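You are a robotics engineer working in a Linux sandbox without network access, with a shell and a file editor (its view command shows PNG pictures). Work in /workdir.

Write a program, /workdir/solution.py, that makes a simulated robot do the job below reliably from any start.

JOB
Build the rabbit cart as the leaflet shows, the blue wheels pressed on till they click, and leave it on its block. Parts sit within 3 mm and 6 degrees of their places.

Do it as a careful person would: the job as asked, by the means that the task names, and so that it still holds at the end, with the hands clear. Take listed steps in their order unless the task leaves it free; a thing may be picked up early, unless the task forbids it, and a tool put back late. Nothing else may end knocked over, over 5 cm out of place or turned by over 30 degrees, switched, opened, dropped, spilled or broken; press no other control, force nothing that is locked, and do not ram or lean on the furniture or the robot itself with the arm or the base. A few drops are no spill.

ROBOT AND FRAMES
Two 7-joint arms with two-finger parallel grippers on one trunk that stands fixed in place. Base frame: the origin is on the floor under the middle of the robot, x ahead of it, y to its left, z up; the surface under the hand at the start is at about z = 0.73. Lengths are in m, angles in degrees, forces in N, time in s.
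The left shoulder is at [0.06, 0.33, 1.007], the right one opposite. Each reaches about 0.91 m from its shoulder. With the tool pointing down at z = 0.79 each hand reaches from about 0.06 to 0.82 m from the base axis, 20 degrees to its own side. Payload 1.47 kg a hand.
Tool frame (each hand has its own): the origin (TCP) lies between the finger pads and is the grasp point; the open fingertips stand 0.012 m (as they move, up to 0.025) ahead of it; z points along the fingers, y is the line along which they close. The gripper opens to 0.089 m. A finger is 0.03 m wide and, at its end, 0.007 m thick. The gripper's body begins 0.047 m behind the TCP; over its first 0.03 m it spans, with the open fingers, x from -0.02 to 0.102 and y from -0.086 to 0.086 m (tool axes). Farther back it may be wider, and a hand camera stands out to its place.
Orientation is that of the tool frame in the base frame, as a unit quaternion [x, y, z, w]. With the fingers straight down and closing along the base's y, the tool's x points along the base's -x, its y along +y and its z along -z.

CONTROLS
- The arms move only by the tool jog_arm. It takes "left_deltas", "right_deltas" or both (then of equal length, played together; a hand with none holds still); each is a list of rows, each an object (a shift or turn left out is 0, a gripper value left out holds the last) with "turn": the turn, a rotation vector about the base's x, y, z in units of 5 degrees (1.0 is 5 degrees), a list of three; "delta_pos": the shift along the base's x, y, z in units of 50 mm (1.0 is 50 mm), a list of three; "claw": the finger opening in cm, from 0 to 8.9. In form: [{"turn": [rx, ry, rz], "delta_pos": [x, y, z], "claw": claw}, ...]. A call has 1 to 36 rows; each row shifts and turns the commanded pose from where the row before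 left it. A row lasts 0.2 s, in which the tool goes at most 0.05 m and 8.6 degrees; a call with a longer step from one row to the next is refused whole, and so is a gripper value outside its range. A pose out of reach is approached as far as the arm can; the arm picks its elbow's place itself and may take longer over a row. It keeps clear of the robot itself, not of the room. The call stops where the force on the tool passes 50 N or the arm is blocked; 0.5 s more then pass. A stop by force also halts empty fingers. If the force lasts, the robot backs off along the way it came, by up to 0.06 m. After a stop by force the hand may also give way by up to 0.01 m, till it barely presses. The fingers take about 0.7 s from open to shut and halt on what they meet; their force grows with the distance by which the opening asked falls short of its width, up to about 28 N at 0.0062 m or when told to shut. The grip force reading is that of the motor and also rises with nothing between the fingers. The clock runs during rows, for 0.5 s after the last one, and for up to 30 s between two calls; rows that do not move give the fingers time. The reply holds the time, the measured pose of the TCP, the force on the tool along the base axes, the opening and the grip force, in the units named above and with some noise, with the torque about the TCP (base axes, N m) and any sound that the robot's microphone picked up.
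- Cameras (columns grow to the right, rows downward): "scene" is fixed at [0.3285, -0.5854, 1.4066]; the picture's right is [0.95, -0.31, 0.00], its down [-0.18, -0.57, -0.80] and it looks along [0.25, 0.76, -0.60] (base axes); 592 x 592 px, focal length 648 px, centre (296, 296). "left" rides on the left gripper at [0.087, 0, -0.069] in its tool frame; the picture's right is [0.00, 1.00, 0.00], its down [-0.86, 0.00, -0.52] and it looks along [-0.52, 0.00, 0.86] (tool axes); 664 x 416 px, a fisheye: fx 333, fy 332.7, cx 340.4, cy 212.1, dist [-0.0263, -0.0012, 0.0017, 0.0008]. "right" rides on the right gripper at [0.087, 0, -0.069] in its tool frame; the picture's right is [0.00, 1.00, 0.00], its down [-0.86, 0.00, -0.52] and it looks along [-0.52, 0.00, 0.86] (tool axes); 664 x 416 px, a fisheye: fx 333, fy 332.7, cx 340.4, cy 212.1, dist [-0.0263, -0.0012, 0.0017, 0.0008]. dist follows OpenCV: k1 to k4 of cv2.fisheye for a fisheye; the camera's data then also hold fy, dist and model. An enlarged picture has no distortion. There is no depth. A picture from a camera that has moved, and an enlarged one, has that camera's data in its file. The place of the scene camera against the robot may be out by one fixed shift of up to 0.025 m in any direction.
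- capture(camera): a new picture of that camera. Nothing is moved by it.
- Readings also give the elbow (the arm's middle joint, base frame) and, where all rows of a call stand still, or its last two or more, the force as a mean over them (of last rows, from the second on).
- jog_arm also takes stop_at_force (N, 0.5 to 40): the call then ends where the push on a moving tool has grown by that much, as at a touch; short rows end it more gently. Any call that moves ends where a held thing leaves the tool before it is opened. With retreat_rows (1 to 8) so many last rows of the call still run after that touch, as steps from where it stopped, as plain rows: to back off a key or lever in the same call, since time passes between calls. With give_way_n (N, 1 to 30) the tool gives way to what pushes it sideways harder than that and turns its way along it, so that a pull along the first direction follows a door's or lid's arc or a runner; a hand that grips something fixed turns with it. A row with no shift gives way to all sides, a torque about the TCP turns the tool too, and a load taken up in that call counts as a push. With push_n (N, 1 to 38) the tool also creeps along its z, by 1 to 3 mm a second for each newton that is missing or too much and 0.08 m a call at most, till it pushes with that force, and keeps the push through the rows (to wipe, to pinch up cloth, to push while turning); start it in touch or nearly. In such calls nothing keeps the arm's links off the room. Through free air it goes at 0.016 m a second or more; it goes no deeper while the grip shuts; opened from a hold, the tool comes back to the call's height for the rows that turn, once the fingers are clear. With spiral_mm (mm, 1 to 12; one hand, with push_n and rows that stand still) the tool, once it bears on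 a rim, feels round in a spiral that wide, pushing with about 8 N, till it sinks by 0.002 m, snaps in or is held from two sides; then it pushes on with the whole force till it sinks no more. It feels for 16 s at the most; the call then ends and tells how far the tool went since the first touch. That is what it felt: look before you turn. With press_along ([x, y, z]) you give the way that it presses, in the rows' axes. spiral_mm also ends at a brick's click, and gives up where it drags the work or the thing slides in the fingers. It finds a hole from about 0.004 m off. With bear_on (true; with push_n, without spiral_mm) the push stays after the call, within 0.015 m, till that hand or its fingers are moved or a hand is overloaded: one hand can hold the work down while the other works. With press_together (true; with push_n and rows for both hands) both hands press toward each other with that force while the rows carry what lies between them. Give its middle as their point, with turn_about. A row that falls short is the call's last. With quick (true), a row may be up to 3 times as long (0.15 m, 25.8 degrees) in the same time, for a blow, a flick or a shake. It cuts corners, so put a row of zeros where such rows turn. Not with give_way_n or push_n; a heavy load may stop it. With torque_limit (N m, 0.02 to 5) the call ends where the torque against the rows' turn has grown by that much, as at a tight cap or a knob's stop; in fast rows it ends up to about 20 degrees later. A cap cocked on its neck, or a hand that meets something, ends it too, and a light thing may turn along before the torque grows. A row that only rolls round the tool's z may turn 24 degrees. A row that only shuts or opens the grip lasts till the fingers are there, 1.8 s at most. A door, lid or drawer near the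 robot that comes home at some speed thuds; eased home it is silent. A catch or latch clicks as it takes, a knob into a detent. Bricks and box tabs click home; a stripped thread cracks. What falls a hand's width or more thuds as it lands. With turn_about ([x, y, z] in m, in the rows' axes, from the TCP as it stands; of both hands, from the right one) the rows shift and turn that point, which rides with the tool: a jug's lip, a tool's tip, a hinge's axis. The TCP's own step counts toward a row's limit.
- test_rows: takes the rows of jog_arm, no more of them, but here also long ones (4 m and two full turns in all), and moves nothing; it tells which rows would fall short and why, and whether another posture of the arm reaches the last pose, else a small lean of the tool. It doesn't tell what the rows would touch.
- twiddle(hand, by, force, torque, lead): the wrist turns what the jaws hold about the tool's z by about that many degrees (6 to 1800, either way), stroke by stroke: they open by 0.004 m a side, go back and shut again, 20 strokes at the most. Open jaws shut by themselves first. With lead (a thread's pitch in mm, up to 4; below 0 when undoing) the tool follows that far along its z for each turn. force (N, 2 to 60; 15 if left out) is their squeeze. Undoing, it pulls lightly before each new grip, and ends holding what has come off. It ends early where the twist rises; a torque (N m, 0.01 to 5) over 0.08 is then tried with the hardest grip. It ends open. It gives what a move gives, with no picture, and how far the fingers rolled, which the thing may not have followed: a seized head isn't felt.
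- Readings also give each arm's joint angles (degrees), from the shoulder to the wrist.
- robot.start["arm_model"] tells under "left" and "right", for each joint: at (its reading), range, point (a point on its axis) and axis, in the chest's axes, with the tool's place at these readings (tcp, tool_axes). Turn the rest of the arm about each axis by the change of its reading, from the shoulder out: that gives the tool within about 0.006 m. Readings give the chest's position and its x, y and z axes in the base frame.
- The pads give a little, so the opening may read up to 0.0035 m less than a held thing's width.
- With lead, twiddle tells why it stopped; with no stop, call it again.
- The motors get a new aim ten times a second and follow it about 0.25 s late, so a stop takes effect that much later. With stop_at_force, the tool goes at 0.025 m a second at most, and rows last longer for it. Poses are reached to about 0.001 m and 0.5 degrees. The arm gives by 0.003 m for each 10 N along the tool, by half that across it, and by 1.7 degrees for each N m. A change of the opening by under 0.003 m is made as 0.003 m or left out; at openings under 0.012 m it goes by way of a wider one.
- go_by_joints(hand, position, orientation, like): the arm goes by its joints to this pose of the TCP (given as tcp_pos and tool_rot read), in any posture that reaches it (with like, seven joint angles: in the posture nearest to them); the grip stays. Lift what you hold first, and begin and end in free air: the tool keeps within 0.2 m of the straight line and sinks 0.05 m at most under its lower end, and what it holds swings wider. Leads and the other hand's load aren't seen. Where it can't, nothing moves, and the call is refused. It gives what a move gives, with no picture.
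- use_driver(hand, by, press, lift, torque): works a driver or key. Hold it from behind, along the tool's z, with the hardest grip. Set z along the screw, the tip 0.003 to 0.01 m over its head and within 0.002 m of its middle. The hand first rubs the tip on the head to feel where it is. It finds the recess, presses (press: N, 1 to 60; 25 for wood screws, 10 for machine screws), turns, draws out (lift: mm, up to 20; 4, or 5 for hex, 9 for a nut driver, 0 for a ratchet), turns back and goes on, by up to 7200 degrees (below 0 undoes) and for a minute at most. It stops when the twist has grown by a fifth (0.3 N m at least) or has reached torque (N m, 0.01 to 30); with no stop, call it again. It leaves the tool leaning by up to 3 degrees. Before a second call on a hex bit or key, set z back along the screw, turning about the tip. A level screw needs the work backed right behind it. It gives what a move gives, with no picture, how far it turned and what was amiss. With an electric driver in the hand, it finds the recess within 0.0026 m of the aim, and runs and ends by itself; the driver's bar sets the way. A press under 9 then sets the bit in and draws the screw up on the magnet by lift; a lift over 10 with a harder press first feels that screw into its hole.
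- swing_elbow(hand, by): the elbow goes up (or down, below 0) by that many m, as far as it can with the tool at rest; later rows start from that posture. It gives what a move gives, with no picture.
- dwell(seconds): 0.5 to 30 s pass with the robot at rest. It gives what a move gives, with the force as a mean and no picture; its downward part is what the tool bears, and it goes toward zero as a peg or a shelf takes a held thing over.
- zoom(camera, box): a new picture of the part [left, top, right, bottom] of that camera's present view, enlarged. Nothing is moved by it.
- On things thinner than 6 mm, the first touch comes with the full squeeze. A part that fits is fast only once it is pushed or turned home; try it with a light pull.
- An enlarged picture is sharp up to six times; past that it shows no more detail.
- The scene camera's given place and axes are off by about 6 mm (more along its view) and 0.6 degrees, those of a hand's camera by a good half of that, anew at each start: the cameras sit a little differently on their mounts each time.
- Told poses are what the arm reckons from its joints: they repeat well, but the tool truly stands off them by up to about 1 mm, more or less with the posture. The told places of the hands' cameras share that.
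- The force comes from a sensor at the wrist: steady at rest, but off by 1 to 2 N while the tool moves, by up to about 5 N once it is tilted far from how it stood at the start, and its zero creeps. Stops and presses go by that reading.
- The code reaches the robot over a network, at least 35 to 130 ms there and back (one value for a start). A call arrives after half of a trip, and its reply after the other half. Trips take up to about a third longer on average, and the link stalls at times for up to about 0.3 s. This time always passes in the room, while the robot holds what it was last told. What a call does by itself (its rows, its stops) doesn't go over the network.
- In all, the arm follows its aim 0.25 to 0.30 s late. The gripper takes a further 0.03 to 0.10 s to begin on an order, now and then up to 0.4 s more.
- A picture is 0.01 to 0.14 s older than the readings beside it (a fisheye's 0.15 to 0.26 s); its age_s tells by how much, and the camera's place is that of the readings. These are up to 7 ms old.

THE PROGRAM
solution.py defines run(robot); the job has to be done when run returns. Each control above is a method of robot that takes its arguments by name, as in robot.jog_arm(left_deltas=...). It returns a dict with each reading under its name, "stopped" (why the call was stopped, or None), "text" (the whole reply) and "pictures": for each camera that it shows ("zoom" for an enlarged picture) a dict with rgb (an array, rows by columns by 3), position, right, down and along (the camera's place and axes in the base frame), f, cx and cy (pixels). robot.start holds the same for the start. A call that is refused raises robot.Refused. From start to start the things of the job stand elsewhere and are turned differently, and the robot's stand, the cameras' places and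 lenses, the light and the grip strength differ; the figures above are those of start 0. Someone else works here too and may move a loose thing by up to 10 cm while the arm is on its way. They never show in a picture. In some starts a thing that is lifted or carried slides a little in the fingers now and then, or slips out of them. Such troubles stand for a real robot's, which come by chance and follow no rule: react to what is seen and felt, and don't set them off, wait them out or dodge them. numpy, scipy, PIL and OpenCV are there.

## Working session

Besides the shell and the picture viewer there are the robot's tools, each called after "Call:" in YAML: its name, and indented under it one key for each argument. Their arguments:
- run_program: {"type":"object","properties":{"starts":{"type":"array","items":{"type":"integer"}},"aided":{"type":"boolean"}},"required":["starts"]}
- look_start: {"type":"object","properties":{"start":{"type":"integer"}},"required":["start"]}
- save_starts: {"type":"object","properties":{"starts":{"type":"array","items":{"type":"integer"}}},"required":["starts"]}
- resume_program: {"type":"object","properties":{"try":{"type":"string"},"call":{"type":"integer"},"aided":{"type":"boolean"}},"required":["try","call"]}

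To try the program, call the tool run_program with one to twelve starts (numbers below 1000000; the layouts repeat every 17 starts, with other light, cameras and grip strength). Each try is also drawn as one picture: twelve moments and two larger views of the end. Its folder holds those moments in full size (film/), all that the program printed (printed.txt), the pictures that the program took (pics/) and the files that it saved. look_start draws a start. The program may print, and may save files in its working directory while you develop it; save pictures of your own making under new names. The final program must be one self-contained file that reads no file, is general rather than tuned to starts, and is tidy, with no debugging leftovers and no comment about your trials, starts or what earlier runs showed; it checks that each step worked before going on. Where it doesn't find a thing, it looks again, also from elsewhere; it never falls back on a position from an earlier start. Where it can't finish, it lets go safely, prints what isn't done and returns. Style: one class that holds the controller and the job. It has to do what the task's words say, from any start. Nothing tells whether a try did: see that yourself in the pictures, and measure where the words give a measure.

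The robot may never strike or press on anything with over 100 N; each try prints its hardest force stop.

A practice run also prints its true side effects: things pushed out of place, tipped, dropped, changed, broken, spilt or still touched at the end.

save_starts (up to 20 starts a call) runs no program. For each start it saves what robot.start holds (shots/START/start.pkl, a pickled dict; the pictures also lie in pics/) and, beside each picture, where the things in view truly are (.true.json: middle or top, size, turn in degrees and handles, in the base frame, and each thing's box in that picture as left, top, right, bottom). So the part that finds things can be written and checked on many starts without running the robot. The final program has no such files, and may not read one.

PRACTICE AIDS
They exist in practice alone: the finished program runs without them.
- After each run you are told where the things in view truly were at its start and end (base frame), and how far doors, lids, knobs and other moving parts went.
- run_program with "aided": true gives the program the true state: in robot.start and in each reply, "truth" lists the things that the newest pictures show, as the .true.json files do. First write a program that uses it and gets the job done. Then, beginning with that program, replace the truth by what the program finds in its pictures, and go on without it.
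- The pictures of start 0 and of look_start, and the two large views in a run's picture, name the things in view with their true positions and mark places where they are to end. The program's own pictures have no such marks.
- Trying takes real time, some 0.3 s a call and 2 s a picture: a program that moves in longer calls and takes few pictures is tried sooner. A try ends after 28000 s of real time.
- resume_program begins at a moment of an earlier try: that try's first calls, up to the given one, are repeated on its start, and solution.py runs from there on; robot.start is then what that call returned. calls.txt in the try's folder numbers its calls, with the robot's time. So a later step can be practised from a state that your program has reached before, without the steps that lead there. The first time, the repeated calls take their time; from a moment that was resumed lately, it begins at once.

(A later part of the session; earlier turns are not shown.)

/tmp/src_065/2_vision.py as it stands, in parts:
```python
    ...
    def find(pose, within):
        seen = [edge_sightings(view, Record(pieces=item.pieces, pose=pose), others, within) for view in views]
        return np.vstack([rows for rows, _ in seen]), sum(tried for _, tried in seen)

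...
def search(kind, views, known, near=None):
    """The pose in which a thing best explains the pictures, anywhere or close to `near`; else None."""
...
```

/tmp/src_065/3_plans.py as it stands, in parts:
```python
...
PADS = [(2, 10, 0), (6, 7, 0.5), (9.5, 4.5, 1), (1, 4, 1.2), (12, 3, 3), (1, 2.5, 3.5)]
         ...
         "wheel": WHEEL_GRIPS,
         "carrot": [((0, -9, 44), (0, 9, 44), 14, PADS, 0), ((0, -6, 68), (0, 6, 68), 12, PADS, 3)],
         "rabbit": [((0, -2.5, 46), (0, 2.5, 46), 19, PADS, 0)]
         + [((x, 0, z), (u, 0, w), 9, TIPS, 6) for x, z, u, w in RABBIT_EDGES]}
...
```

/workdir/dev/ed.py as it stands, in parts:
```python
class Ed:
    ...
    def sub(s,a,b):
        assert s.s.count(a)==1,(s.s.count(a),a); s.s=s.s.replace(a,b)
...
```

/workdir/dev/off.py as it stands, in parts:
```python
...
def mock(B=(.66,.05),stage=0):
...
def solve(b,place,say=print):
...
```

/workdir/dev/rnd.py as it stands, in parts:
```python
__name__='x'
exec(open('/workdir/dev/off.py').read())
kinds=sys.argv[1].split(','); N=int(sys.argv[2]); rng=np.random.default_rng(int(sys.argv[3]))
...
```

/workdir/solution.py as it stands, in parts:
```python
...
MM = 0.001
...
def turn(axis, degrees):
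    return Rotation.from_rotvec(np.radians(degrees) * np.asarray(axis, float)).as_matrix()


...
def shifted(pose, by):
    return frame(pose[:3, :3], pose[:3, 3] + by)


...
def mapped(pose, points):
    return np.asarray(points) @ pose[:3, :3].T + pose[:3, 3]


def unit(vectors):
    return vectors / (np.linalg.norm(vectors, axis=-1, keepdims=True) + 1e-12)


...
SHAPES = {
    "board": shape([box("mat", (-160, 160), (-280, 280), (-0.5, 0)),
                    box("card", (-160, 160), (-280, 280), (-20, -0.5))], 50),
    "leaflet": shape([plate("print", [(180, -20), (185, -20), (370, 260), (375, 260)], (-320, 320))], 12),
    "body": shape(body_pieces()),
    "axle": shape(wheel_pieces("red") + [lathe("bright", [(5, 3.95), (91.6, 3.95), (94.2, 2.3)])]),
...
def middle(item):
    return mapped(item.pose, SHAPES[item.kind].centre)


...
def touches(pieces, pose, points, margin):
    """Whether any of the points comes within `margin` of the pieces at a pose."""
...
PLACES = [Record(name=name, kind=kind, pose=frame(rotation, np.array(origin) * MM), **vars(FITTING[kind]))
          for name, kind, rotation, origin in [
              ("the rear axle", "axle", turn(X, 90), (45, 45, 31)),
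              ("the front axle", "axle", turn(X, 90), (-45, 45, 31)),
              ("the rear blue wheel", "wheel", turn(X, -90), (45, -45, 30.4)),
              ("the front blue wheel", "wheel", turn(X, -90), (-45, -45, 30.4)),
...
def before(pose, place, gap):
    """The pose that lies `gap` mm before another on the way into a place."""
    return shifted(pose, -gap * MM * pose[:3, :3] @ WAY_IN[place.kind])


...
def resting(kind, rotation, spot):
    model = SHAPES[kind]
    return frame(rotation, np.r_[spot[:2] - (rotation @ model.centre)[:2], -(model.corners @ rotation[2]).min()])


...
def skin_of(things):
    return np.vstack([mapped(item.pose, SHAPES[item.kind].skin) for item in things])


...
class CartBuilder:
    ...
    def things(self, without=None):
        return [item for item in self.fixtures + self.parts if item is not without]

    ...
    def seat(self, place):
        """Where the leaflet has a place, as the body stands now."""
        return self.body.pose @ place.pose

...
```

```bash
cd /workdir; cat dev/vt.py | head -40; cat > dev/rolled.py <<'E'
# python dev/rolled.py kind N seed [only,indices]  : parts that came to rest against something
__name__='x'
exec(open('/workdir/dev/off.py').read())
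import solution
kind=sys.argv[1]; N=int(sys.argv[2]); seed=int(sys.argv[3]); only=[int(i) for i in sys.argv[4].split(',')] if len(sys.argv)>4 else range(N)
LAY=[(.66,.05),(.66,-.1),(.76,0),(.71,.05),(.66,0),(.56,-.05),(.56,-.1),(.61,0),(.61,.05)]
R={'axle':[turn(X,104.5)],'wheel':[turn(X,-90),np.eye(3),turn(X,180)],'carrot':[turn(X,87.5)],'rabbit':[turn(X,90),turn(X,-90)]}
ok=n_=0
for n in only:
    rng=np.random.default_rng([seed,n])
    stage=rng.choice([i for i,p in enumerate(PLACES) if p.kind==kind]); B=LAY[rng.integers(len(LAY))]; b=mock(B,stage); place=PLACES[stage]
    part=b.parts[(1,2,4,3,None,5,7,6)[stage]]; a=middle(part); z=mapped(before(b.seat(place),place,place.stages[0]),SHAPES[kind].centre)
    others=b.things(part)[1:]
    def bad():
        sk=skin_of([part]); return any(touches(i.pieces,i.pose,sk,0.2*MM) for i in others)
    def off():
        sk=skin_of([part]); return abs(sk[:,0]).max()>.17 or abs(sk[:,1]).max()>.29
    while True:
        spot=a+(z-a)*rng.random()+rng.normal(0,.025,3); rot=turn(Z,rng.normal(0,35) if kind in('axle','wheel') else rng.random()*360)@R[kind][rng.integers(len(R[kind]))]
        part.pose=resting(kind,rot,spot)
        if bad() or off(): continue
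        d=unit(np.cross(rot[:,2],Z))*rng.choice([-1,1]) if abs(rot[2,2])<.5 else turn(Z,rng.random()*360)@X
        hit=False
        for k in range(60):
            p=part.pose; part.pose=shifted(p,d*MM)
            if off(): break
            if bad(): part.pose=p; hit=True; break
        if hit: break
    p0=part.pose; c0=middle(part); out=[]; t0=time.time(); b.candidates=lambda pl:[part]
    r=solve(b,place,lambda *a:out.append(' '.join(map(str,a)))); ok+=r is not None; n_+=1
    print(n,B,stage,np.round(c0*1000),np.round(p0[:3,2],1),'OK' if r else 'FAIL',' | '.join(' '.join(o.split()[:8]).replace(kind,'') for o in out),'%.0fs'%(time.time()-t0),flush=True)
print(kind,ok,'/',n_)
E
export OMP_NUM_THREADS=1 OPENBLAS_NUM_THREADS=1; (timeout 280 python dev/rolled.py carrot 30 1 > /tmp/c1.txt 2>&1 & timeout 280 python dev/rolled.py carrot 30 2 > /tmp/c2.txt 2>&1; wait); grep -h -v "OK direct" /tmp/c1.txt /tmp/c2.txt
```

```text
import pickle,time,sys
exec(''.join(open(f'/workdir/src/{n}').read() for n in ('1_geometry.py','2_vision.py','3_plans.py','4_job.py')))
np.set_printoptions(precision=2,suppress=True,linewidth=220)
def layout(B0=(.045,0)):
    b=np.array([*B0,0]); T=[thing('body',frame(origin=b))]
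    for k,p,R in [('axle',(-.15,.249,.0257),turn(X,90)),('axle',(-.15,.104,.0257),turn(X,90)),('wheel',(-.15,-.061,.0257),turn(X,-90)),('wheel',(-.15,-.126,.0257),turn(X,-90)),('rabbit',(-.15,-.195,0),np.eye(3)),('carrot',(-.06,-.24,0),np.eye(3)),('carrot',(.015,-.24,0),np.eye(3))]:
        T.append(thing(k,frame(R,b+p)))
    F=[thing('board',np.eye(4))]+[thing(t.kind+' holder',frame(origin=t.pose[:3,3]*[1,1,0])) for t in T]
    return T,F
def load(run,B=None,quiet=True):
    log=pickle.load(open(f'/workdir/runs/{run}/log.pkl','rb'))
    if log[-1]['tag']=='B': B=log.pop()['B']
    W=frame(origin=-np.array([B[0]-.045,B[1],.75])); V={}; E={}
    for e in log:
        h=e['cam']
        if h=='scene' or e['pic'].get('model'): continue
        tools={k:W@frame(Rotation.from_quat(e['read'][k+'_tool_rot']).as_matrix(),e['read'][k+'_tcp_pos']) for k in HANDS}
        told=W@camera_of(e['pic']); T=tools[h]
        v=make_view(e['pic'],T@E.get(h,np.eye(4))@inverse(T)@told,np.zeros(2)); v.raw=e['pic']['rgb']; v.tool=T; v.width=e['read'][h+'_width']; v.hand=h
        v.hands=[Record(pieces=hand_pieces(round(e['read'][k+'_width']*1000)),pose=tools[k]) for k in HANDS]
        t0=time.time()
        if h not in E and e['pic']['f']<300: fit_camera(v,lambda v,r:edge_sightings(v,thing('board',np.eye(4)),[],r),[.015,.008,.004,.002],.005,.5)
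        a=fit_camera(v,grid_sightings,[.004,.002,.001] if h in E or e['pic']['f']<300 else [.009,.004,.002,.001],.002 if h in E else .005,.3)
        if a: E[h]=inverse(T)@v.camera@inverse(told)@T
        D=inverse(T)@v.camera@inverse(told)@T
        if not quiet: print('%-8s'%e['tag'],'cast',v.cast,a,'dt',1000*T[:3,:3].T@(v.camera-told)[:3,3],'dr',turn_between(np.eye(4),D),'%.2fs'%(time.time()-t0))
        v.ok=a; V[e['tag']]=v
    return V
PAL={'mat':(0,90,70),'green':(0,255,0),'red':(255,0,0),'orange':(255,140,0),'blue':(0,60,255),'card':(170,130,70),'yellow':(255,255,0),'grey':(128,128,128)}
def classes(v): return sum(m[...,None]*np.array(PAL[k]) for k,m in v.likeness.items() if k in PAL).astype(np.uint8)
def draw(v,items,others,im=None):
    im=np.clip(v.rgb,0,255).astype(np.uint8) if im is None else im
    for it in items:
        o=[x for x in others if x is not it]
        P=outline(v,it,o)[0]; seen,_=edge_sightings(v,it,o,.0007)
        good=seen[abs((seen[:,:3]*seen[:,3:6]).sum(1)-seen[:,6])<2*seen[:,7]+.00015,:3]
        for Q,c in ((P,(255,255,255)),(good,(255,0,255))):
            for u in project(v,Q)[0]: cv2.circle(im,(int(u[0]*16),int(u[1]*16)),18,c,-1,cv2.LINE_AA,4)
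    return im
def mosaic(ims,cols,name='m1',size=None):
0 (0.66, 0) 6 [ 90. -64.   9.] [ 1.  -0.3  0. ] OK detour right  (1, 1, 270) cost 6.3 | direct right  (0, 1, 140) cost 7.5 10s
1 (0.76, 0) 7 [ 71. -59.   9.] [-1.   0.3  0. ] FAIL detour None out None 6.8s 0 7s
2 (0.66, 0) 7 [ -34. -207.    9.] [-0.1 -1.   0. ] OK detour right  (0, 1, 90) cost 1.2 | direct right  (1, 1, 220) cost 7.7 8s
3 (0.66, 0.05) 6 [ 84. -66.   9.] [-1.  -0.3  0. ] FAIL detour None out None 7.0s 0 7s
4 (0.71, 0.05) 7 [  -4. -212.    9.] [1.  0.2 0. ] OK detour right  (0, 1, 270) cost 4.2 | direct right  (1, 1, 220) cost 7.8 10s
5 (0.71, 0.05) 7 [115. -31.   9.] [ 0.3 -0.9  0. ] FAIL detour None out None 6.7s 0 7s
6 (0.66, -0.1) 7 [ 71. -60.   9.] [-1.   0.3  0. ] FAIL detour None out None 7.4s 0 7s
9 (0.56, -0.1) 6 [ 66. -65.   9.] [-1.  -0.2  0. ] FAIL detour None out None 7.1s 0 7s
10 (0.61, 0) 6 [ 65. -58.   9.] [-0.9  0.4  0. ] FAIL detour None out None 7.9s 0 8s
11 (0.66, 0.05) 7 [ 38. -80.   9.] [-0.7  0.7  0. ] FAIL detour None out None 6.5s 0 7s
13 (0.61, 0.05) 6 [ 98. -65.   9.] [0.9 0.5 0. ] FAIL detour None out None 6.2s 0 6s
14 (0.56, -0.05) 7 [ 66. -65.   9.] [-0.7  0.7  0. ] FAIL detour None out None 6.9s 0 7s
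15 (0.61, 0.05) 6 [ 94. -64.   9.] [-0.9 -0.4  0. ] FAIL detour None out None 6.4s 0 6s
16 (0.66, -0.1) 7 [ 20. -59.   9.] [1.  0.2 0. ] FAIL detour None out None 6.1s 0 6s
18 (0.66, 0.05) 6 [ 61. -84.   9.] [0.1 1.  0. ] OK detour right  (0, 1, 270) cost 1.7 | direct right  (0, 1, 140) cost 7.7 12s
19 (0.66, 0) 6 [  65. -216.    9.] [1. 0. 0.] OK detour right  (1, 1, 270) cost 4.6 | direct right  (0, 1, 140) cost 7.5 9s
22 (0.76, 0) 6 [ 64. -60.   9.] [ 1.  -0.1  0. ] FAIL detour None out None 5.6s 0 6s
24 (0.76, 0) 6 [  41. -219.    9.] [-0.8 -0.5  0. ] FAIL detour None out None 5.8s 0 6s
25 (0.66, 0) 7 [  17. -217.    9.] [-1. -0.  0.] OK detour right  (0, 1, 90) cost 0.7 | direct right  (1, 1, 220) cost 7.7 7s
28 (0.56, -0.05) 7 [ 42. -61.   9.] [ 1.  -0.1  0. ] FAIL detour None out None 7.5s 0 7s
carrot 16 / 30
1 (0.61, 0.05) 6 [  54. -196.    9.] [-0.5 -0.9  0. ] OK detour right  (0, 1, 90) cost 1.2 | direct right  (0, 1, 220) cost 6.8 7s
2 (0.61, 0) 7 [  49. -201.    9.] [-0.3 -0.9  0. ] OK detour right  (0, 1, 90) cost 1.2 | direct right  (1, 1, 220) cost 7.9 8s
3 (0.71, 0.05) 7 [ 83. -67.   9.] [ 0.8 -0.6  0. ] OK detour right  (1, 1, 280) cost 8.4 | direct right  (1, 1, 220) cost 7.8 10s
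4 (0.66, 0) 7 [100. -14.   9.] [ 0.5 -0.9  0. ] FAIL detour None out None 6.7s 0 7s
6 (0.61, 0) 6 [ -20. -213.    9.] [ 0.9 -0.3  0. ] FAIL detour None out None 7.4s 0 7s
7 (0.66, -0.1) 7 [ -16. -195.    9.] [ 0.6 -0.8  0. ] OK detour right  (0, 1, 90) cost 0.7 | direct right  (1, 1, 220) cost 7.2 9s
8 (0.66, -0.1) 7 [  65. -194.    9.] [-0.6 -0.8  0. ] OK detour right  (0, 1, 90) cost 0.7 | direct right  (1, 1, 220) cost 7.2 10s
9 (0.66, 0) 7 [ 79. -68.   9.] [-0.9 -0.3  0. ] FAIL detour None out None 7.4s 0 7s
13 (0.61, 0) 7 [  -7. -214.    9.] [-1.  -0.1  0. ] OK detour right  (1, 1, 90) cost 6.2 | direct right  (1, 1, 220) cost 7.9 9s
14 (0.66, 0.05) 7 [  55. -211.    9.] [-0.8 -0.5  0. ] FAIL detour None out None 6.0s 0 6s
15 (0.76, 0) 7 [ -9. -76.   9.] [0.8 0.6 0. ] FAIL detour None out None 5.9s 0 6s
16 (0.76, 0) 6 [ 88. -66.   9.] [-0.8  0.5  0. ] FAIL detour None out None 5.8s 0 6s
17 (0.56, -0.05) 6 [89. -2.  9.] [ 0.3 -1.   0. ] FAIL detour None out None 6.7s 0 7s
18 (0.66, 0.05) 6 [117. -40.   9.] [-0.2  1.   0. ] FAIL detour None out None 6.6s 0 7s
28 (0.76, 0) 6 [124. -46.   9.] [0.8 0.6 0. ] FAIL detour None out None 5.9s 0 6s
29 (0.66, -0.1) 6 [  35. -251.    9.] [0.1 1.  0. ] FAIL detour None out None 6.3s 0 6s
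carrot 20 / 30
```

```bash
cd /workdir; python - <<'E'
exec(open('/workdir/dev/ed.py').read())
with Ed('/workdir/src/3_plans.py') as e:
    e.sub('''         "carrot": [((0, -9, 44), (0, 9, 44), 14, PADS, 0), ((0, -6, 68), (0, 6, 68), 12, PADS, 3)],
''','''         "carrot": [((0, -9, 44), (0, 9, 44), 14, PADS, 0), ((0, -6, 68), (0, 6, 68), 12, PADS, 3),
                    ((0, -8, 14), (0, 8, 14), 12, PADS, 4), ((0, 0, 0), (0, 0, 74), 10, PADS, 8)],
''')
E
export OMP_NUM_THREADS=1 OPENBLAS_NUM_THREADS=1; f(){ grep FAIL $1 | cut -d' ' -f1 | paste -sd,; }
(timeout 500 python dev/rolled.py carrot 30 1 $(f /tmp/c1.txt) > /tmp/d1.txt 2>&1 & timeout 500 python dev/rolled.py carrot 30 2 $(f /tmp/c2.txt) > /tmp/d2.txt 2>&1; wait); cat /tmp/d1.txt /tmp/d2.txt
```

```text
1 (0.76, 0) 7 [ 71. -59.   9.] [-1.   0.3  0. ] FAIL detour None out None 16.0s 0 16s
3 (0.66, 0.05) 6 [ 84. -66.   9.] [-1.  -0.3  0. ] OK detour right  (3, -1, 0) cost 11.4 | direct right  (0, 1, 220) cost 6.9 36s
5 (0.71, 0.05) 7 [115. -31.   9.] [ 0.3 -0.9  0. ] FAIL detour None out None 17.3s 0 17s
6 (0.66, -0.1) 7 [ 71. -60.   9.] [-1.   0.3  0. ] FAIL detour None out None 21.0s 0 21s
9 (0.56, -0.1) 6 [ 66. -65.   9.] [-1.  -0.2  0. ] FAIL detour None out None 24.8s 0 25s
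10 (0.61, 0) 6 [ 65. -58.   9.] [-0.9  0.4  0. ] FAIL detour None out None 27.3s 0 27s
11 (0.66, 0.05) 7 [ 38. -80.   9.] [-0.7  0.7  0. ] OK detour right  (2, 1, 90) cost 5.1 | direct right  (1, 1, 220) cost 8.0 26s
13 (0.61, 0.05) 6 [ 98. -65.   9.] [0.9 0.5 0. ] OK detour right  (3, -1, 0) cost 9.4 | direct right  (0, 1, 220) cost 6.8 55s
14 (0.56, -0.05) 7 [ 66. -65.   9.] [-0.7  0.7  0. ] FAIL detour None out None 25.1s 0 25s
15 (0.61, 0.05) 6 [ 94. -64.   9.] [-0.9 -0.4  0. ] OK detour right  (3, 1, 0) cost 9.4 | direct right  (0, 1, 140) cost 7.3 56s
16 (0.66, -0.1) 7 [ 20. -59.   9.] [1.  0.2 0. ] FAIL detour None out None 24.8s 0 25s
22 (0.76, 0) 6 [ 64. -60.   9.] [ 1.  -0.1  0. ] FAIL detour None out None 17.0s 0 17s
24 (0.76, 0) 6 [  41. -219.    9.] [-0.8 -0.5  0. ] FAIL detour None out None 18.7s 0 19s
28 (0.56, -0.05) 7 [ 42. -61.   9.] [ 1.  -0.1  0. ] FAIL detour None out None 26.4s 0 26s
carrot 4 / 14
4 (0.66, 0) 7 [100. -14.   9.] [ 0.5 -0.9  0. ] FAIL detour None out None 19.2s 0 19s
6 (0.61, 0) 6 [ -20. -213.    9.] [ 0.9 -0.3  0. ] OK detour right  (2, 1, 90) cost 6.5 | direct right  (0, 1, 220) cost 7.0 19s
9 (0.66, 0) 7 [ 79. -68.   9.] [-0.9 -0.3  0. ] FAIL detour None out None 25.1s 0 25s
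14 (0.66, 0.05) 7 [  55. -211.    9.] [-0.8 -0.5  0. ] OK detour right  (2, 1, 90) cost 5.2 | direct right  (1, 1, 220) cost 8.0 51s
15 (0.76, 0) 7 [ -9. -76.   9.] [0.8 0.6 0. ] OK detour right  (2, 1, 270) cost 5.7 | direct right  (1, 1, 220) cost 7.5 25s
16 (0.76, 0) 6 [ 88. -66.   9.] [-0.8  0.5  0. ] FAIL detour None out None 19.2s 0 19s
17 (0.56, -0.05) 6 [89. -2.  9.] [ 0.3 -1.   0. ] FAIL detour None out None 28.1s 0 28s
18 (0.66, 0.05) 6 [117. -40.   9.] [-0.2  1.   0. ] FAIL detour None out None 21.3s 0 21s
28 (0.76, 0) 6 [124. -46.   9.] [0.8 0.6 0. ] FAIL detour None out None 15.7s 0 16s
29 (0.66, -0.1) 6 [  35. -251.    9.] [0.1 1.  0. ] OK detour right  (2, 1, 270) cost 5.1 | direct right  (0, 1, 140) cost 7.3 18s
carrot 4 / 10
```

```bash
cd /workdir; python - <<'E'
import glob,re
for r in sorted(glob.glob('runs/0[3-6]*/log.txt')):
    T=open(r).read(); L=T.split('\n')
    if 'DROPS' in T: tag='forced'
    else: tag='natural'
    for i,l in enumerate(L):
        m=re.search(r'!! check_hold the (\w+) slipped|!! insert the (\w+) slipped',l)
        if m and ('check_hold' in l or 'check_hold' not in L[i-1]+L[i-2]+L[i-3]):
            kind=m[1] or m[2]
            if kind=='rabbit': continue
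            ins=[x for x in L[:i] if ' insert the' in x and '!!' not in x][-1]
            s=next((x for x in L[i:] if re.search('search %s  '%kind,x)),'')
            nxt=next((x for x in L[i:] if '=direct_plan' in x or '=detour_plan' in x),'')
            print(tag,r[5:17],kind,'dt %.0f'%(float(l.split()[0])-float(ins.split()[0])),s[s.find('search'):][:90],'|',nxt[nxt.find('='):][:50])
E
grep -l -i "slipped" runs/0[4-6]*/printed.txt | while read f; do echo $f $(grep -o "the [a-z]* slipped" $f | cut -d' ' -f2); done | grep -v "^runs/060" | sed 's/runs.//; s/.printed.txt//' | tr '\n' ';'
```

```text
forced 033_start11/ axle dt 5 search axle  axle [-19.3 181.   26.8] z[-31.4 -45.8 -14. ] x 5.6s | 
forced 033_start11/ wheel dt 5 search wheel  wheel [-106.3  -54.1   29.2] z[  0.4  54.4 -17.9] x 5.3s | 
forced 033_start11/ carrot dt 7 search carrot  carrot [ 67.1 -60.5  -0.3] z[ 0.3  0.4 57.3] x 4.6s | 
forced 033_start13/ axle dt 6 search axle  axle [ 26.3 163.5   6. ] z[-0.1 -0.  57.3] x 5.2s | 
forced 033_start13/ wheel dt 5 search wheel  wheel [  1.1 -82.6  26.1] z[12.5 55.9  0. ] x 5.1s | 
forced 033_start13/ carrot dt 6 search carrot  carrot [ -13.9 -238.9   -0.9] z[-0.  -0.1 57.3] x 4.3s | 
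forced 033_start16/ axle dt 6 search axle  axle [29.7 65.2 26.5] z[-41.6 -36.9 -13.8] x 4.6s | 
forced 033_start19/ axle dt 3 search axle  axle [-104.5  237.4   34.1] z[ -0.3 -56.8  -7.7] x 5.3s | 
forced 033_start19/ wheel dt 5 search wheel  wheel [-104.7 -149.6   11.7] z[  0.1 -13.3  55.7] x 4.4s | 
forced 033_start19/ carrot dt 7 search carrot  carrot [  57.9 -111.9    9.1] z[-28.1  50.    0.8] x 4.8s | 
forced 033_start3/l axle dt 6 search axle  axle [35.7 76.6 26.6] z[-39.9 -38.7 -14. ] x 4.7s | 
forced 033_start3/l carrot dt 3 search carrot  carrot [ -17.2 -242.     0.2] z[ 8.8  8.9 55.9] x 5.0s | 
forced 033_start7/l axle dt 3 search axle  axle [-104.5  238.2   34. ] z[ -0.2 -56.7  -7.9] x 5.2s | 
forced 033_start7/l wheel dt 6 search wheel  wheel [ 59.7 -55.5  26.4] z[-19.6  50.2 -19.6] x 4.7s | 
forced 033_start7/l carrot dt 6 search carrot  carrot [ 119.4 -148.4    8. ] z[50.7 26.6  1.4] x 5.5s | 
natural 036_start35/ carrot dt 5 search carrot  carrot [  40.9 -119.7    9.2] z[ -2.3 -57.2  -1.2] x 3.2s | =direct_plan right plan carrot (1, 1, 220) cost 9.
forced 039_start10/ axle dt 6 search axle  axle [ 13.9 152.4  26.3] z[-39.2 -39.4 -13.7] x 4.3s | =direct_plan left plan axle (0, 1, 310) cost 1.4 p
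forced 039_start10/ wheel dt 5 search wheel  wheel [-29.2 -60.7   6.1] z[ -0.1  -0.2 -57.3] x 3.5s | =direct_plan right plan wheel (0, 1, 50) cost 10.0
forced 039_start10/ carrot dt 6 search carrot  carrot [  21.4 -153.3    8.7] z[-21.2  53.2   1. ] x 3.7s | =direct_plan right plan carrot (0, 1, 110) cost 9.
forced 039_start14/ axle dt 6 search axle  axle [ 68.7 127.7  26.5] z[-13. -54. -14.] x 5.3s | =direct_plan left plan axle (0, 1, 310) cost 1.2 p
forced 039_start14/ wheel dt 5 search wheel  wheel [ 68.3 -61.2  25.7] z[-5.7 57.  -0.1] x 3.4s | =direct_plan right plan wheel (0, 1, 310) cost 1.1
forced 039_start14/ carrot dt 6 search carrot  carrot [  31.3 -130.7    7.6] z[-9.7 56.4  2.5] x 4.9s | =direct_plan None None goal None 0.6s
forced 039_start2/l axle dt 6 search axle  axle [50.2 77.8 26.8] z[-40.9 -37.6 -13.9] x 5.2s | =direct_plan left plan axle (0, 1, 290) cost 8.5 p
forced 039_start2/l wheel dt 5 search wheel  wheel [-49.3 -63.7   6.2] z[  0.1  -0.2 -57.3] x 4.3s | =direct_plan right plan wheel (0, 1, 320) cost 8.3
forced 039_start2/l carrot dt 6 search carrot  carrot [  26.1 -148.3    8.3] z[54.5 17.6  1.8] x 5.1s | =direct_plan None None goal None 0.2s
forced 039_start2/l carrot dt 5 search carrot  carrot [ 101.8 -207.8    8.1] z[-3.6 57.2  1.8] x 3.4s | =direct_plan None None goal None 0.1s
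forced 039_start4/l axle dt 5 search axle  axle [21.6 57.5 26.6] z[-31.6  45.7 -14.1] x 4.9s | =direct_plan None None goal None 11.0s
forced 039_start4/l wheel dt 5 search wheel  wheel [-105.5 -102.8   11.9] z[  0.8 -11.9 -56. ] x 4.2s | =direct_plan right plan wheel (0, 1, 320) cost 4.5
forced 039_start4/l carrot dt 6 search carrot  carrot [  60.6 -240.1   -0.2] z[-0.  -0.  57.3] x 4.7s | =direct_plan right plan carrot (0, 1, 210) cost 0.
forced 039_start5/l axle dt 6 search axle  axle [ 84.7 119.2  26.2] z[-25.9 -49.2 -13.8] x 5.3s | =direct_plan left plan axle (0, 1, 310) cost 1.3 p
forced 039_start5/l wheel dt 5 search wheel  wheel [-57.1 -98.1   6. ] z[-0.4 -0.  57.3] x 5.1s | =direct_plan None None goal None 0.2s
forced 039_start5/l carrot dt 3 search carrot  None 3.0s | =direct_plan right plan carrot (0, 1, 210) cost 0.
forced 039_start9/l axle dt 5 search axle  axle [-33.  190.   26.7] z[-24.3 -50.  -14. ] x 4.4s | =direct_plan left plan axle (0, 1, 310) cost 1.4 p
forced 039_start9/l wheel dt 4 search wheel  wheel [-30.9 -97.9  25.5] z[-32.   47.5  -0. ] x 3.0s | =direct_plan right plan wheel (0, 1, 310) cost 1.3
forced 039_start9/l carrot dt 6 search carrot  carrot [  68.2 -171.6    8.5] z[-10.7  56.3   1.4] x 4.5s | =direct_plan right plan carrot (0, 1, 110) cost 10
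natural 043_start124 carrot dt 5 search carrot  carrot [  22.2 -106.9    7.9] z[28.5 49.7  2.1] x 3.0s | =direct_plan None None goal None 0.2s
natural 043_start124 carrot dt 4 search carrot  carrot [  55.4 -188.9    8.2] z[-4.7 57.1  1.6] x 2.9s | =direct_plan right plan carrot (0, 1, 110) cost 10
natural 050_start131 carrot dt 2 search carrot  None 6.4s | =direct_plan right plan carrot (0, 1, 110) cost 9.
natural 054_start145 carrot dt 6 search carrot  carrot [ 77.4 -70.2   7.9] z[-53.5 -20.5   1.9] x 4.4s | =direct_plan right plan carrot (1, 1, 140) cost 10
natural 054_start149 carrot dt 3 search carrot  carrot [ -15.2 -239.9   -0.9] z[ 0.1 -0.2 57.3] x 4.1s | =direct_plan right plan carrot (0, 1, 210) cost 1.
natural 055_start153 carrot dt 6 search carrot  carrot [  29.5 -129.2    9.3] z[-33.   46.8   0.3] x 5.0s | =direct_plan None None goal None 0.5s
natural 056_start163 carrot dt 5 search carrot  carrot [  8.8 -68.2   8.5] z[-56.9  -6.8   1.6] x 3.4s | =direct_plan right plan carrot (1, 1, 140) cost 10
natural 058_start182 carrot dt 6 search carrot  carrot [  69.8 -118.3    7.7] z[-27.3 -50.4   1.5] x 3.4s | =direct_plan right plan carrot (1, 1, 120) cost 11
natural 058_start183 carrot dt 6 search carrot  carrot [  65.8 -161.6    7.9] z[-32.1 -47.4   1.9] x 4.1s | =direct_plan None None goal None 0.4s
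natural 058_start183 carrot dt 5 search carrot  carrot [ 79.3 -87.8   8.4] z[  0.7 -57.3   1.2] x 4.2s | =direct_plan right plan carrot (0, 1, 140) cost 7.
natural 065_start227 carrot dt 6 search carrot  carrot [  73.5 -107.3    7.6] z[-57.1  -3.7   2.3] x 3.5s | =direct_plan right plan carrot (1, 1, 140) cost 11
040_start107 rabbit;043_start124 carrot carrot;043_start130 rabbit;043_start131 rabbit rabbit;050_start131 rabbit carrot;052_start131 rabbit;054_start145 carrot;054_start149 carrot;055_start153 carrot;055_start159 rabbit;056_start163 carrot;058_start182 carrot;058_start183 carrot carrot;065_start227 carrot;066_start236 carrot;066_start239 rabbit carrot;
```

```bash
cd /workdir; md5sum solution.py; diff -r src /tmp/src_065; wc -l solution.py; cat mk.sh; ls
```

```text
67a6537fcc8f65c07bd8fefd16b6965e  solution.py
diff -r src/3_plans.py /tmp/src_065/3_plans.py
25,26c25
<          "carrot": [((0, -9, 44), (0, 9, 44), 14, PADS, 0), ((0, -6, 68), (0, 6, 68), 12, PADS, 3),
<                     ((0, -8, 14), (0, 8, 14), 12, PADS, 4), ((0, 0, 0), (0, 0, 74), 10, PADS, 8)],
---
>          "carrot": [((0, -9, 44), (0, 9, 44), 14, PADS, 0), ((0, -6, 68), (0, 6, 68), 12, PADS, 3)],
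1688 solution.py
#!/bin/bash
# mk.sh          -> final solution.py ; mk.sh dev [extra.py] -> with logging wrapper
cd /workdir
cat src/*.py > solution.py
if [ "$1" = dev ]; then cat dev/wrap.py $2 >> solution.py; fi
python -c "import solution" && rm -f log.txt
dev
mk.sh
pics
runs
shots
show_truth.py
solution.py
src
start0
```

```bash
cd /workdir; cat src/3_plans.py
```

```text
# ---------------------------------------------------------------- grips, places and paths

ROUND = ("axle", "wheel", "carrot")
WAY_IN = {"axle": Z, "wheel": Z, "rabbit": -Z, "carrot": -Z}
TIP = {"axle": 94 * MM * Z, "wheel": 6 * MM * Z, "rabbit": 0 * Z, "carrot": 5 * MM * Z}

# Where on the pads a grip may lie: across and behind the fingertip (mm), dislike.
# The edge of a flat thing that lies on the mat is reached only by the very tips.
PADS = [(2, 10, 0), (6, 7, 0.5), (9.5, 4.5, 1), (1, 4, 1.2), (12, 3, 3), (1, 2.5, 3.5)]
TIPS = [(2, 10, 0), (9.5, 4.5, 0.5), (1, 1.2, 1), (8, 1.2, 1.2), (13.5, 2, 1.5), (14.5, 0.9, 2),
        (1, 0.2, 2.5), (8, 0.2, 2.7), (15.2, 0, 3.5)]

# The rabbit's edge has opposite points (x, z) on its ears, on its tab and across its body.
RABBIT_EDGES = [(-18.7, 85.6, 3.6, 81.8), (-11.1, 8, 11.1, 8), (-25.3, 23.6, 32.9, 32.1), (-25.1, 22.5, 24.9, 45.9),
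                (-8.4, 0, 12.8, 56.4), (-11.1, 3.3, 31.8, 35), (15, 21.2, -28.2, 62.3), (32.5, 28.8, -29.7, 60.3),
                (-25.5, 46.5, 2.1, 91.5)]

# How a thing can be gripped: the points that the two pads touch, how much wider they open (mm), pads, dislike.
WHEEL_GRIPS = [((0, -25.5, 0), (0, 25.5, 0), 13, PADS, 0), ((0, -25.5, 0), (0, 25.5, 0), 6, PADS, 4),
               ((17, 0, -6), (17, 0, 6), 9, PADS[:3], 6)]
GRIPS = {"axle": WHEEL_GRIPS + [((0, -4, 50), (0, 4, 50), 14, PADS[:4], 6)],
         "wheel": WHEEL_GRIPS,
         "carrot": [((0, -9, 44), (0, 9, 44), 14, PADS, 0), ((0, -6, 68), (0, 6, 68), 12, PADS, 3),
                    ((0, -8, 14), (0, 8, 14), 12, PADS, 4), ((0, 0, 0), (0, 0, 74), 10, PADS, 8)],
         "rabbit": [((0, -2.5, 46), (0, 2.5, 46), 19, PADS, 0)]
         + [((x, 0, z), (u, 0, w), 9, TIPS, 6) for x, z, u, w in RABBIT_EDGES]}

# How a loose thing can rest on the mat.
RESTS = {"axle": [turn(X, 104.5)], "wheel": [turn(X, -90), turn(X, 180)], "carrot": [turn(X, 90)],
         "rabbit": [np.eye(3), turn(Y, 50), turn(X, 90), turn(X, -90)]}

# How each kind is fitted: by which hands, and with which heading and lean (of the left one) by choice.
# Gaps are mm before the place: a part begins to enter at `entry`, is looked at again at each of `stages`, and may
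# fall short of one by `slack`. `play` is how well its tip must be lined up along x, y and z, and `sag` how far it
# can slide down in the fingers and still be held (all in mm).
FITTING = {
    "axle": Record(hands=["left"], style=(-90, 40), entry=86.5, stages=(104, 92, 80, 22, 3), slack=3,
                   play=(0.7, 2, 0.7), sag=10),
    "wheel": Record(hands=["right"], style=(-90, 40), entry=10, stages=(28, 15, 1), slack=2.5,
                    play=(0.6, 2, 0.6), sag=5),
    "rabbit": Record(hands=HANDS, style=(0, 20), entry=20, stages=(52, 24, 0), slack=2,
                     play=(0.5, 0.3, 2), sag=50),
    "carrot": Record(hands=HANDS, style=(-60, 30), entry=24, stages=(40, 28, 2), slack=6,
                     play=(0.8, 0.8, 2), sag=30),
    "body": Record(),
}

# The leaflet's places in the body's frame, in the order of its steps.
PLACES = [Record(name=name, kind=kind, pose=frame(rotation, np.array(origin) * MM), **vars(FITTING[kind]))
          for name, kind, rotation, origin in [
              ("the rear axle", "axle", turn(X, 90), (45, 45, 31)),
              ("the front axle", "axle", turn(X, 90), (-45, 45, 31)),
              ("the rear blue wheel", "wheel", turn(X, -90), (45, -45, 30.4)),
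              ("the front blue wheel", "wheel", turn(X, -90), (-45, -45, 30.4)),
              ("the cart in the middle of its block", "body", np.eye(3), (0, 0, 0)),
              ("the rabbit", "rabbit", np.eye(3), (-30, 0, 50)),
              ("the first carrot", "carrot", np.eye(3), (38, 15, 46)),
              ("the second carrot", "carrot", np.eye(3), (38, -15, 46))]]
FRONT_WHEEL = PLACES[3]
WHEEL_TRACK = 90 * MM


@lru_cache(maxsize=None)
def grasps(kind):
    """Tool poses in a thing's frame; each comes with its fingertips' corners and a key for its direction."""
    found = []
    for number, (first, second, spare, pads, dislike) in enumerate(GRIPS[kind]):
        across, width = unit(np.subtract(second, first)), np.linalg.norm(np.subtract(second, first))
        ahead = unit(Z - across[2] * across) if across[2] < 0.99 else X
        tips = np.array([(x, y * width / 2, finger_reach(width) - 2) for x in (-15, 15) for y in (-1, 1)]) * MM
        sides = (1,) if kind in ROUND and not across[2] else (1, -1)
        for side, angle, (x, back, awkward), edge in product(sides, range(0, 360, 10), pads, (-1, 1)):
            rotation = np.column_stack([np.cross(side * across, ahead), side * across, ahead]) @ turn(Y, angle)
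            origin = np.add(first, second) / 2 - rotation @ (edge * x, 0, finger_reach(width) - back)
            pose = frame(rotation, origin * MM)
            found.append(Record(pose=pose, tips=mapped(pose, tips), width=width, opening=width + spare,
                                dislike=dislike + awkward, key=(number, side, angle)))
    return found


def rolls(kind, pose):
    """The poses that a thing's symmetry makes alike, one of them with a level y axis."""
    if kind not in ROUND:
        return pose[None]
    axis = pose[:3, 2]
    level = unit(np.cross(axis, Z if abs(axis[2]) < 0.9 else X))
    base = frame(np.column_stack([np.cross(level, axis), level, axis]), pose[:3, 3])
    return np.array([base @ frame(turn(Z, angle)) for angle in range(0, 360, 10)])


def before(pose, place, gap):
    """The pose that lies `gap` mm before another on the way into a place."""
    return shifted(pose, -gap * MM * pose[:3, :3] @ WAY_IN[place.kind])


def offset_from(part, pose):
    """A part against a pose: the gap along its way in, the miss of its tip across that, and the angle."""
    way, tip = pose[:3, :3] @ WAY_IN[part.kind], TIP[part.kind]
    miss = mapped(pose, tip) - mapped(part.pose, tip)
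    angle = (angle_between(part.pose[:3, 2], pose[:3, 2]) if part.kind in ROUND
             else np.linalg.norm(turn_between(part.pose, pose)))
    return Record(gap=miss @ way / MM, miss=np.linalg.norm(miss - (miss @ way) * way) / MM, angle=angle)


def resting(kind, rotation, spot):
    model = SHAPES[kind]
    return frame(rotation, np.r_[spot[:2] - (rotation @ model.centre)[:2], -(model.corners @ rotation[2]).min()])


def holder_of(part):
    """The stand under a part that is found upright."""
    along = part.pose[:3, 2] if part.kind in ("axle", "wheel") else -part.pose[:3, 1]
    rotation = np.eye(3) if part.kind == "carrot" else turn(Z, np.degrees(np.arctan2(along[0], -along[1])))
    upright = abs(part.pose[2, 2]) < 0.15 if part.kind in ("axle", "wheel") else part.pose[2, 2] > 0.95
    return [thing(part.kind + " holder", frame(rotation, part.pose[:3, 3] * (1, 1, 0)))] if upright else []


def skin_of(things):
    return np.vstack([mapped(item.pose, SHAPES[item.kind].skin) for item in things])


def hand_fits(pose, width, points, margin):
    """Whether the hand keeps clear of points and ground: the fingers by `margin`, the rest by 3 mm more."""
    pieces = hand_pieces(round(width))
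    for group, room in ((pieces[:4], margin), (pieces[4:], margin + 3 * MM)):
        corners = mapped(pose, np.vstack([part.corners for part in group]))
        if (corners[:, 2] - ground(corners)).min() < room or touches(group, pose, points, room):
            return False
    return True


def wrist_of(tools):
    return tools[..., :3, 3] - 0.247 * tools[..., :3, 2]


def within_reach(shoulder, tools):
    """Whether the stretched arm is long enough for these tool poses."""
    arm, pointing = wrist_of(tools) - shoulder, tools[..., :3, 2]
    return np.hypot((arm * pointing).sum(-1), np.linalg.norm(np.cross(arm, pointing), axis=-1) - 0.076) < 0.64


def way_out(part, others, tool, width):
    """The shift after which a held part can best go straight up; it may lie under something."""
    points = np.vstack([skin_of([part])[::3], mapped(tool, shape(hand_pieces(round(width))[:6], 7).skin)])
    points = points[depth_in(others, points) < -0.5 * MM]

    def snag(shift):
        steps = np.vstack([np.linspace(0, 1, 15)[:, None] * shift, shift + np.linspace(0, 0.08, 20)[:, None] * Z])
        return np.maximum(depth_in(others, (points + steps[:, None]).reshape(-1, 3)) - 0.5 * MM, 0).sum()

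    shifts = [np.zeros(3)]
    if snag(shifts[0]) > 2 * MM:
        shifts += [turn(Z, heading) @ turn(Y, lean) @ Z * length * MM
                   for heading, lean, length in product(range(0, 360, 30), (45, 70, 87), (12, 25, 45, 70))]
    return min(shifts, key=lambda shift: snag(shift) + 0.05 * np.linalg.norm(shift))


def heading_of(pose, bearing):
    """A tool's lean from straight down as a rotation vector, and its heading within half a turn of `bearing`."""
    lean = Rotation.from_matrix(swing(-Z, pose[:3, 2]))
    x = lean.inv().apply(pose[:3, 0])
    return lean.as_rotvec(), (np.degrees(np.arctan2(x[1], x[0])) - bearing + 180) % 360 - 180 + bearing


def between(start, end, bearing, step, degrees):
    """Evenly spaced tool poses after `start` up to `end`; the wrist turns the way that avoids its stop."""
    (lean, heading), (last_lean, last_heading) = heading_of(start, bearing), heading_of(end, bearing)
    if np.linalg.norm(turn_between(start, end)) < 10:
        last_heading = heading + (last_heading - heading + 180) % 360 - 180
    sweep = abs(last_heading - heading) + np.degrees(np.linalg.norm(last_lean - lean))
    way = end[:3, 3] - start[:3, 3]
    count = int(max(np.linalg.norm(way) / step, sweep / degrees)) + 1
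    return [frame(Rotation.from_rotvec(lean + share * (last_lean - lean)).as_matrix()
                  @ tool_axes(heading + share * (last_heading - heading), 0), start[:3, 3] + share * way)
            for share in np.arange(1, count + 1) / count]
```

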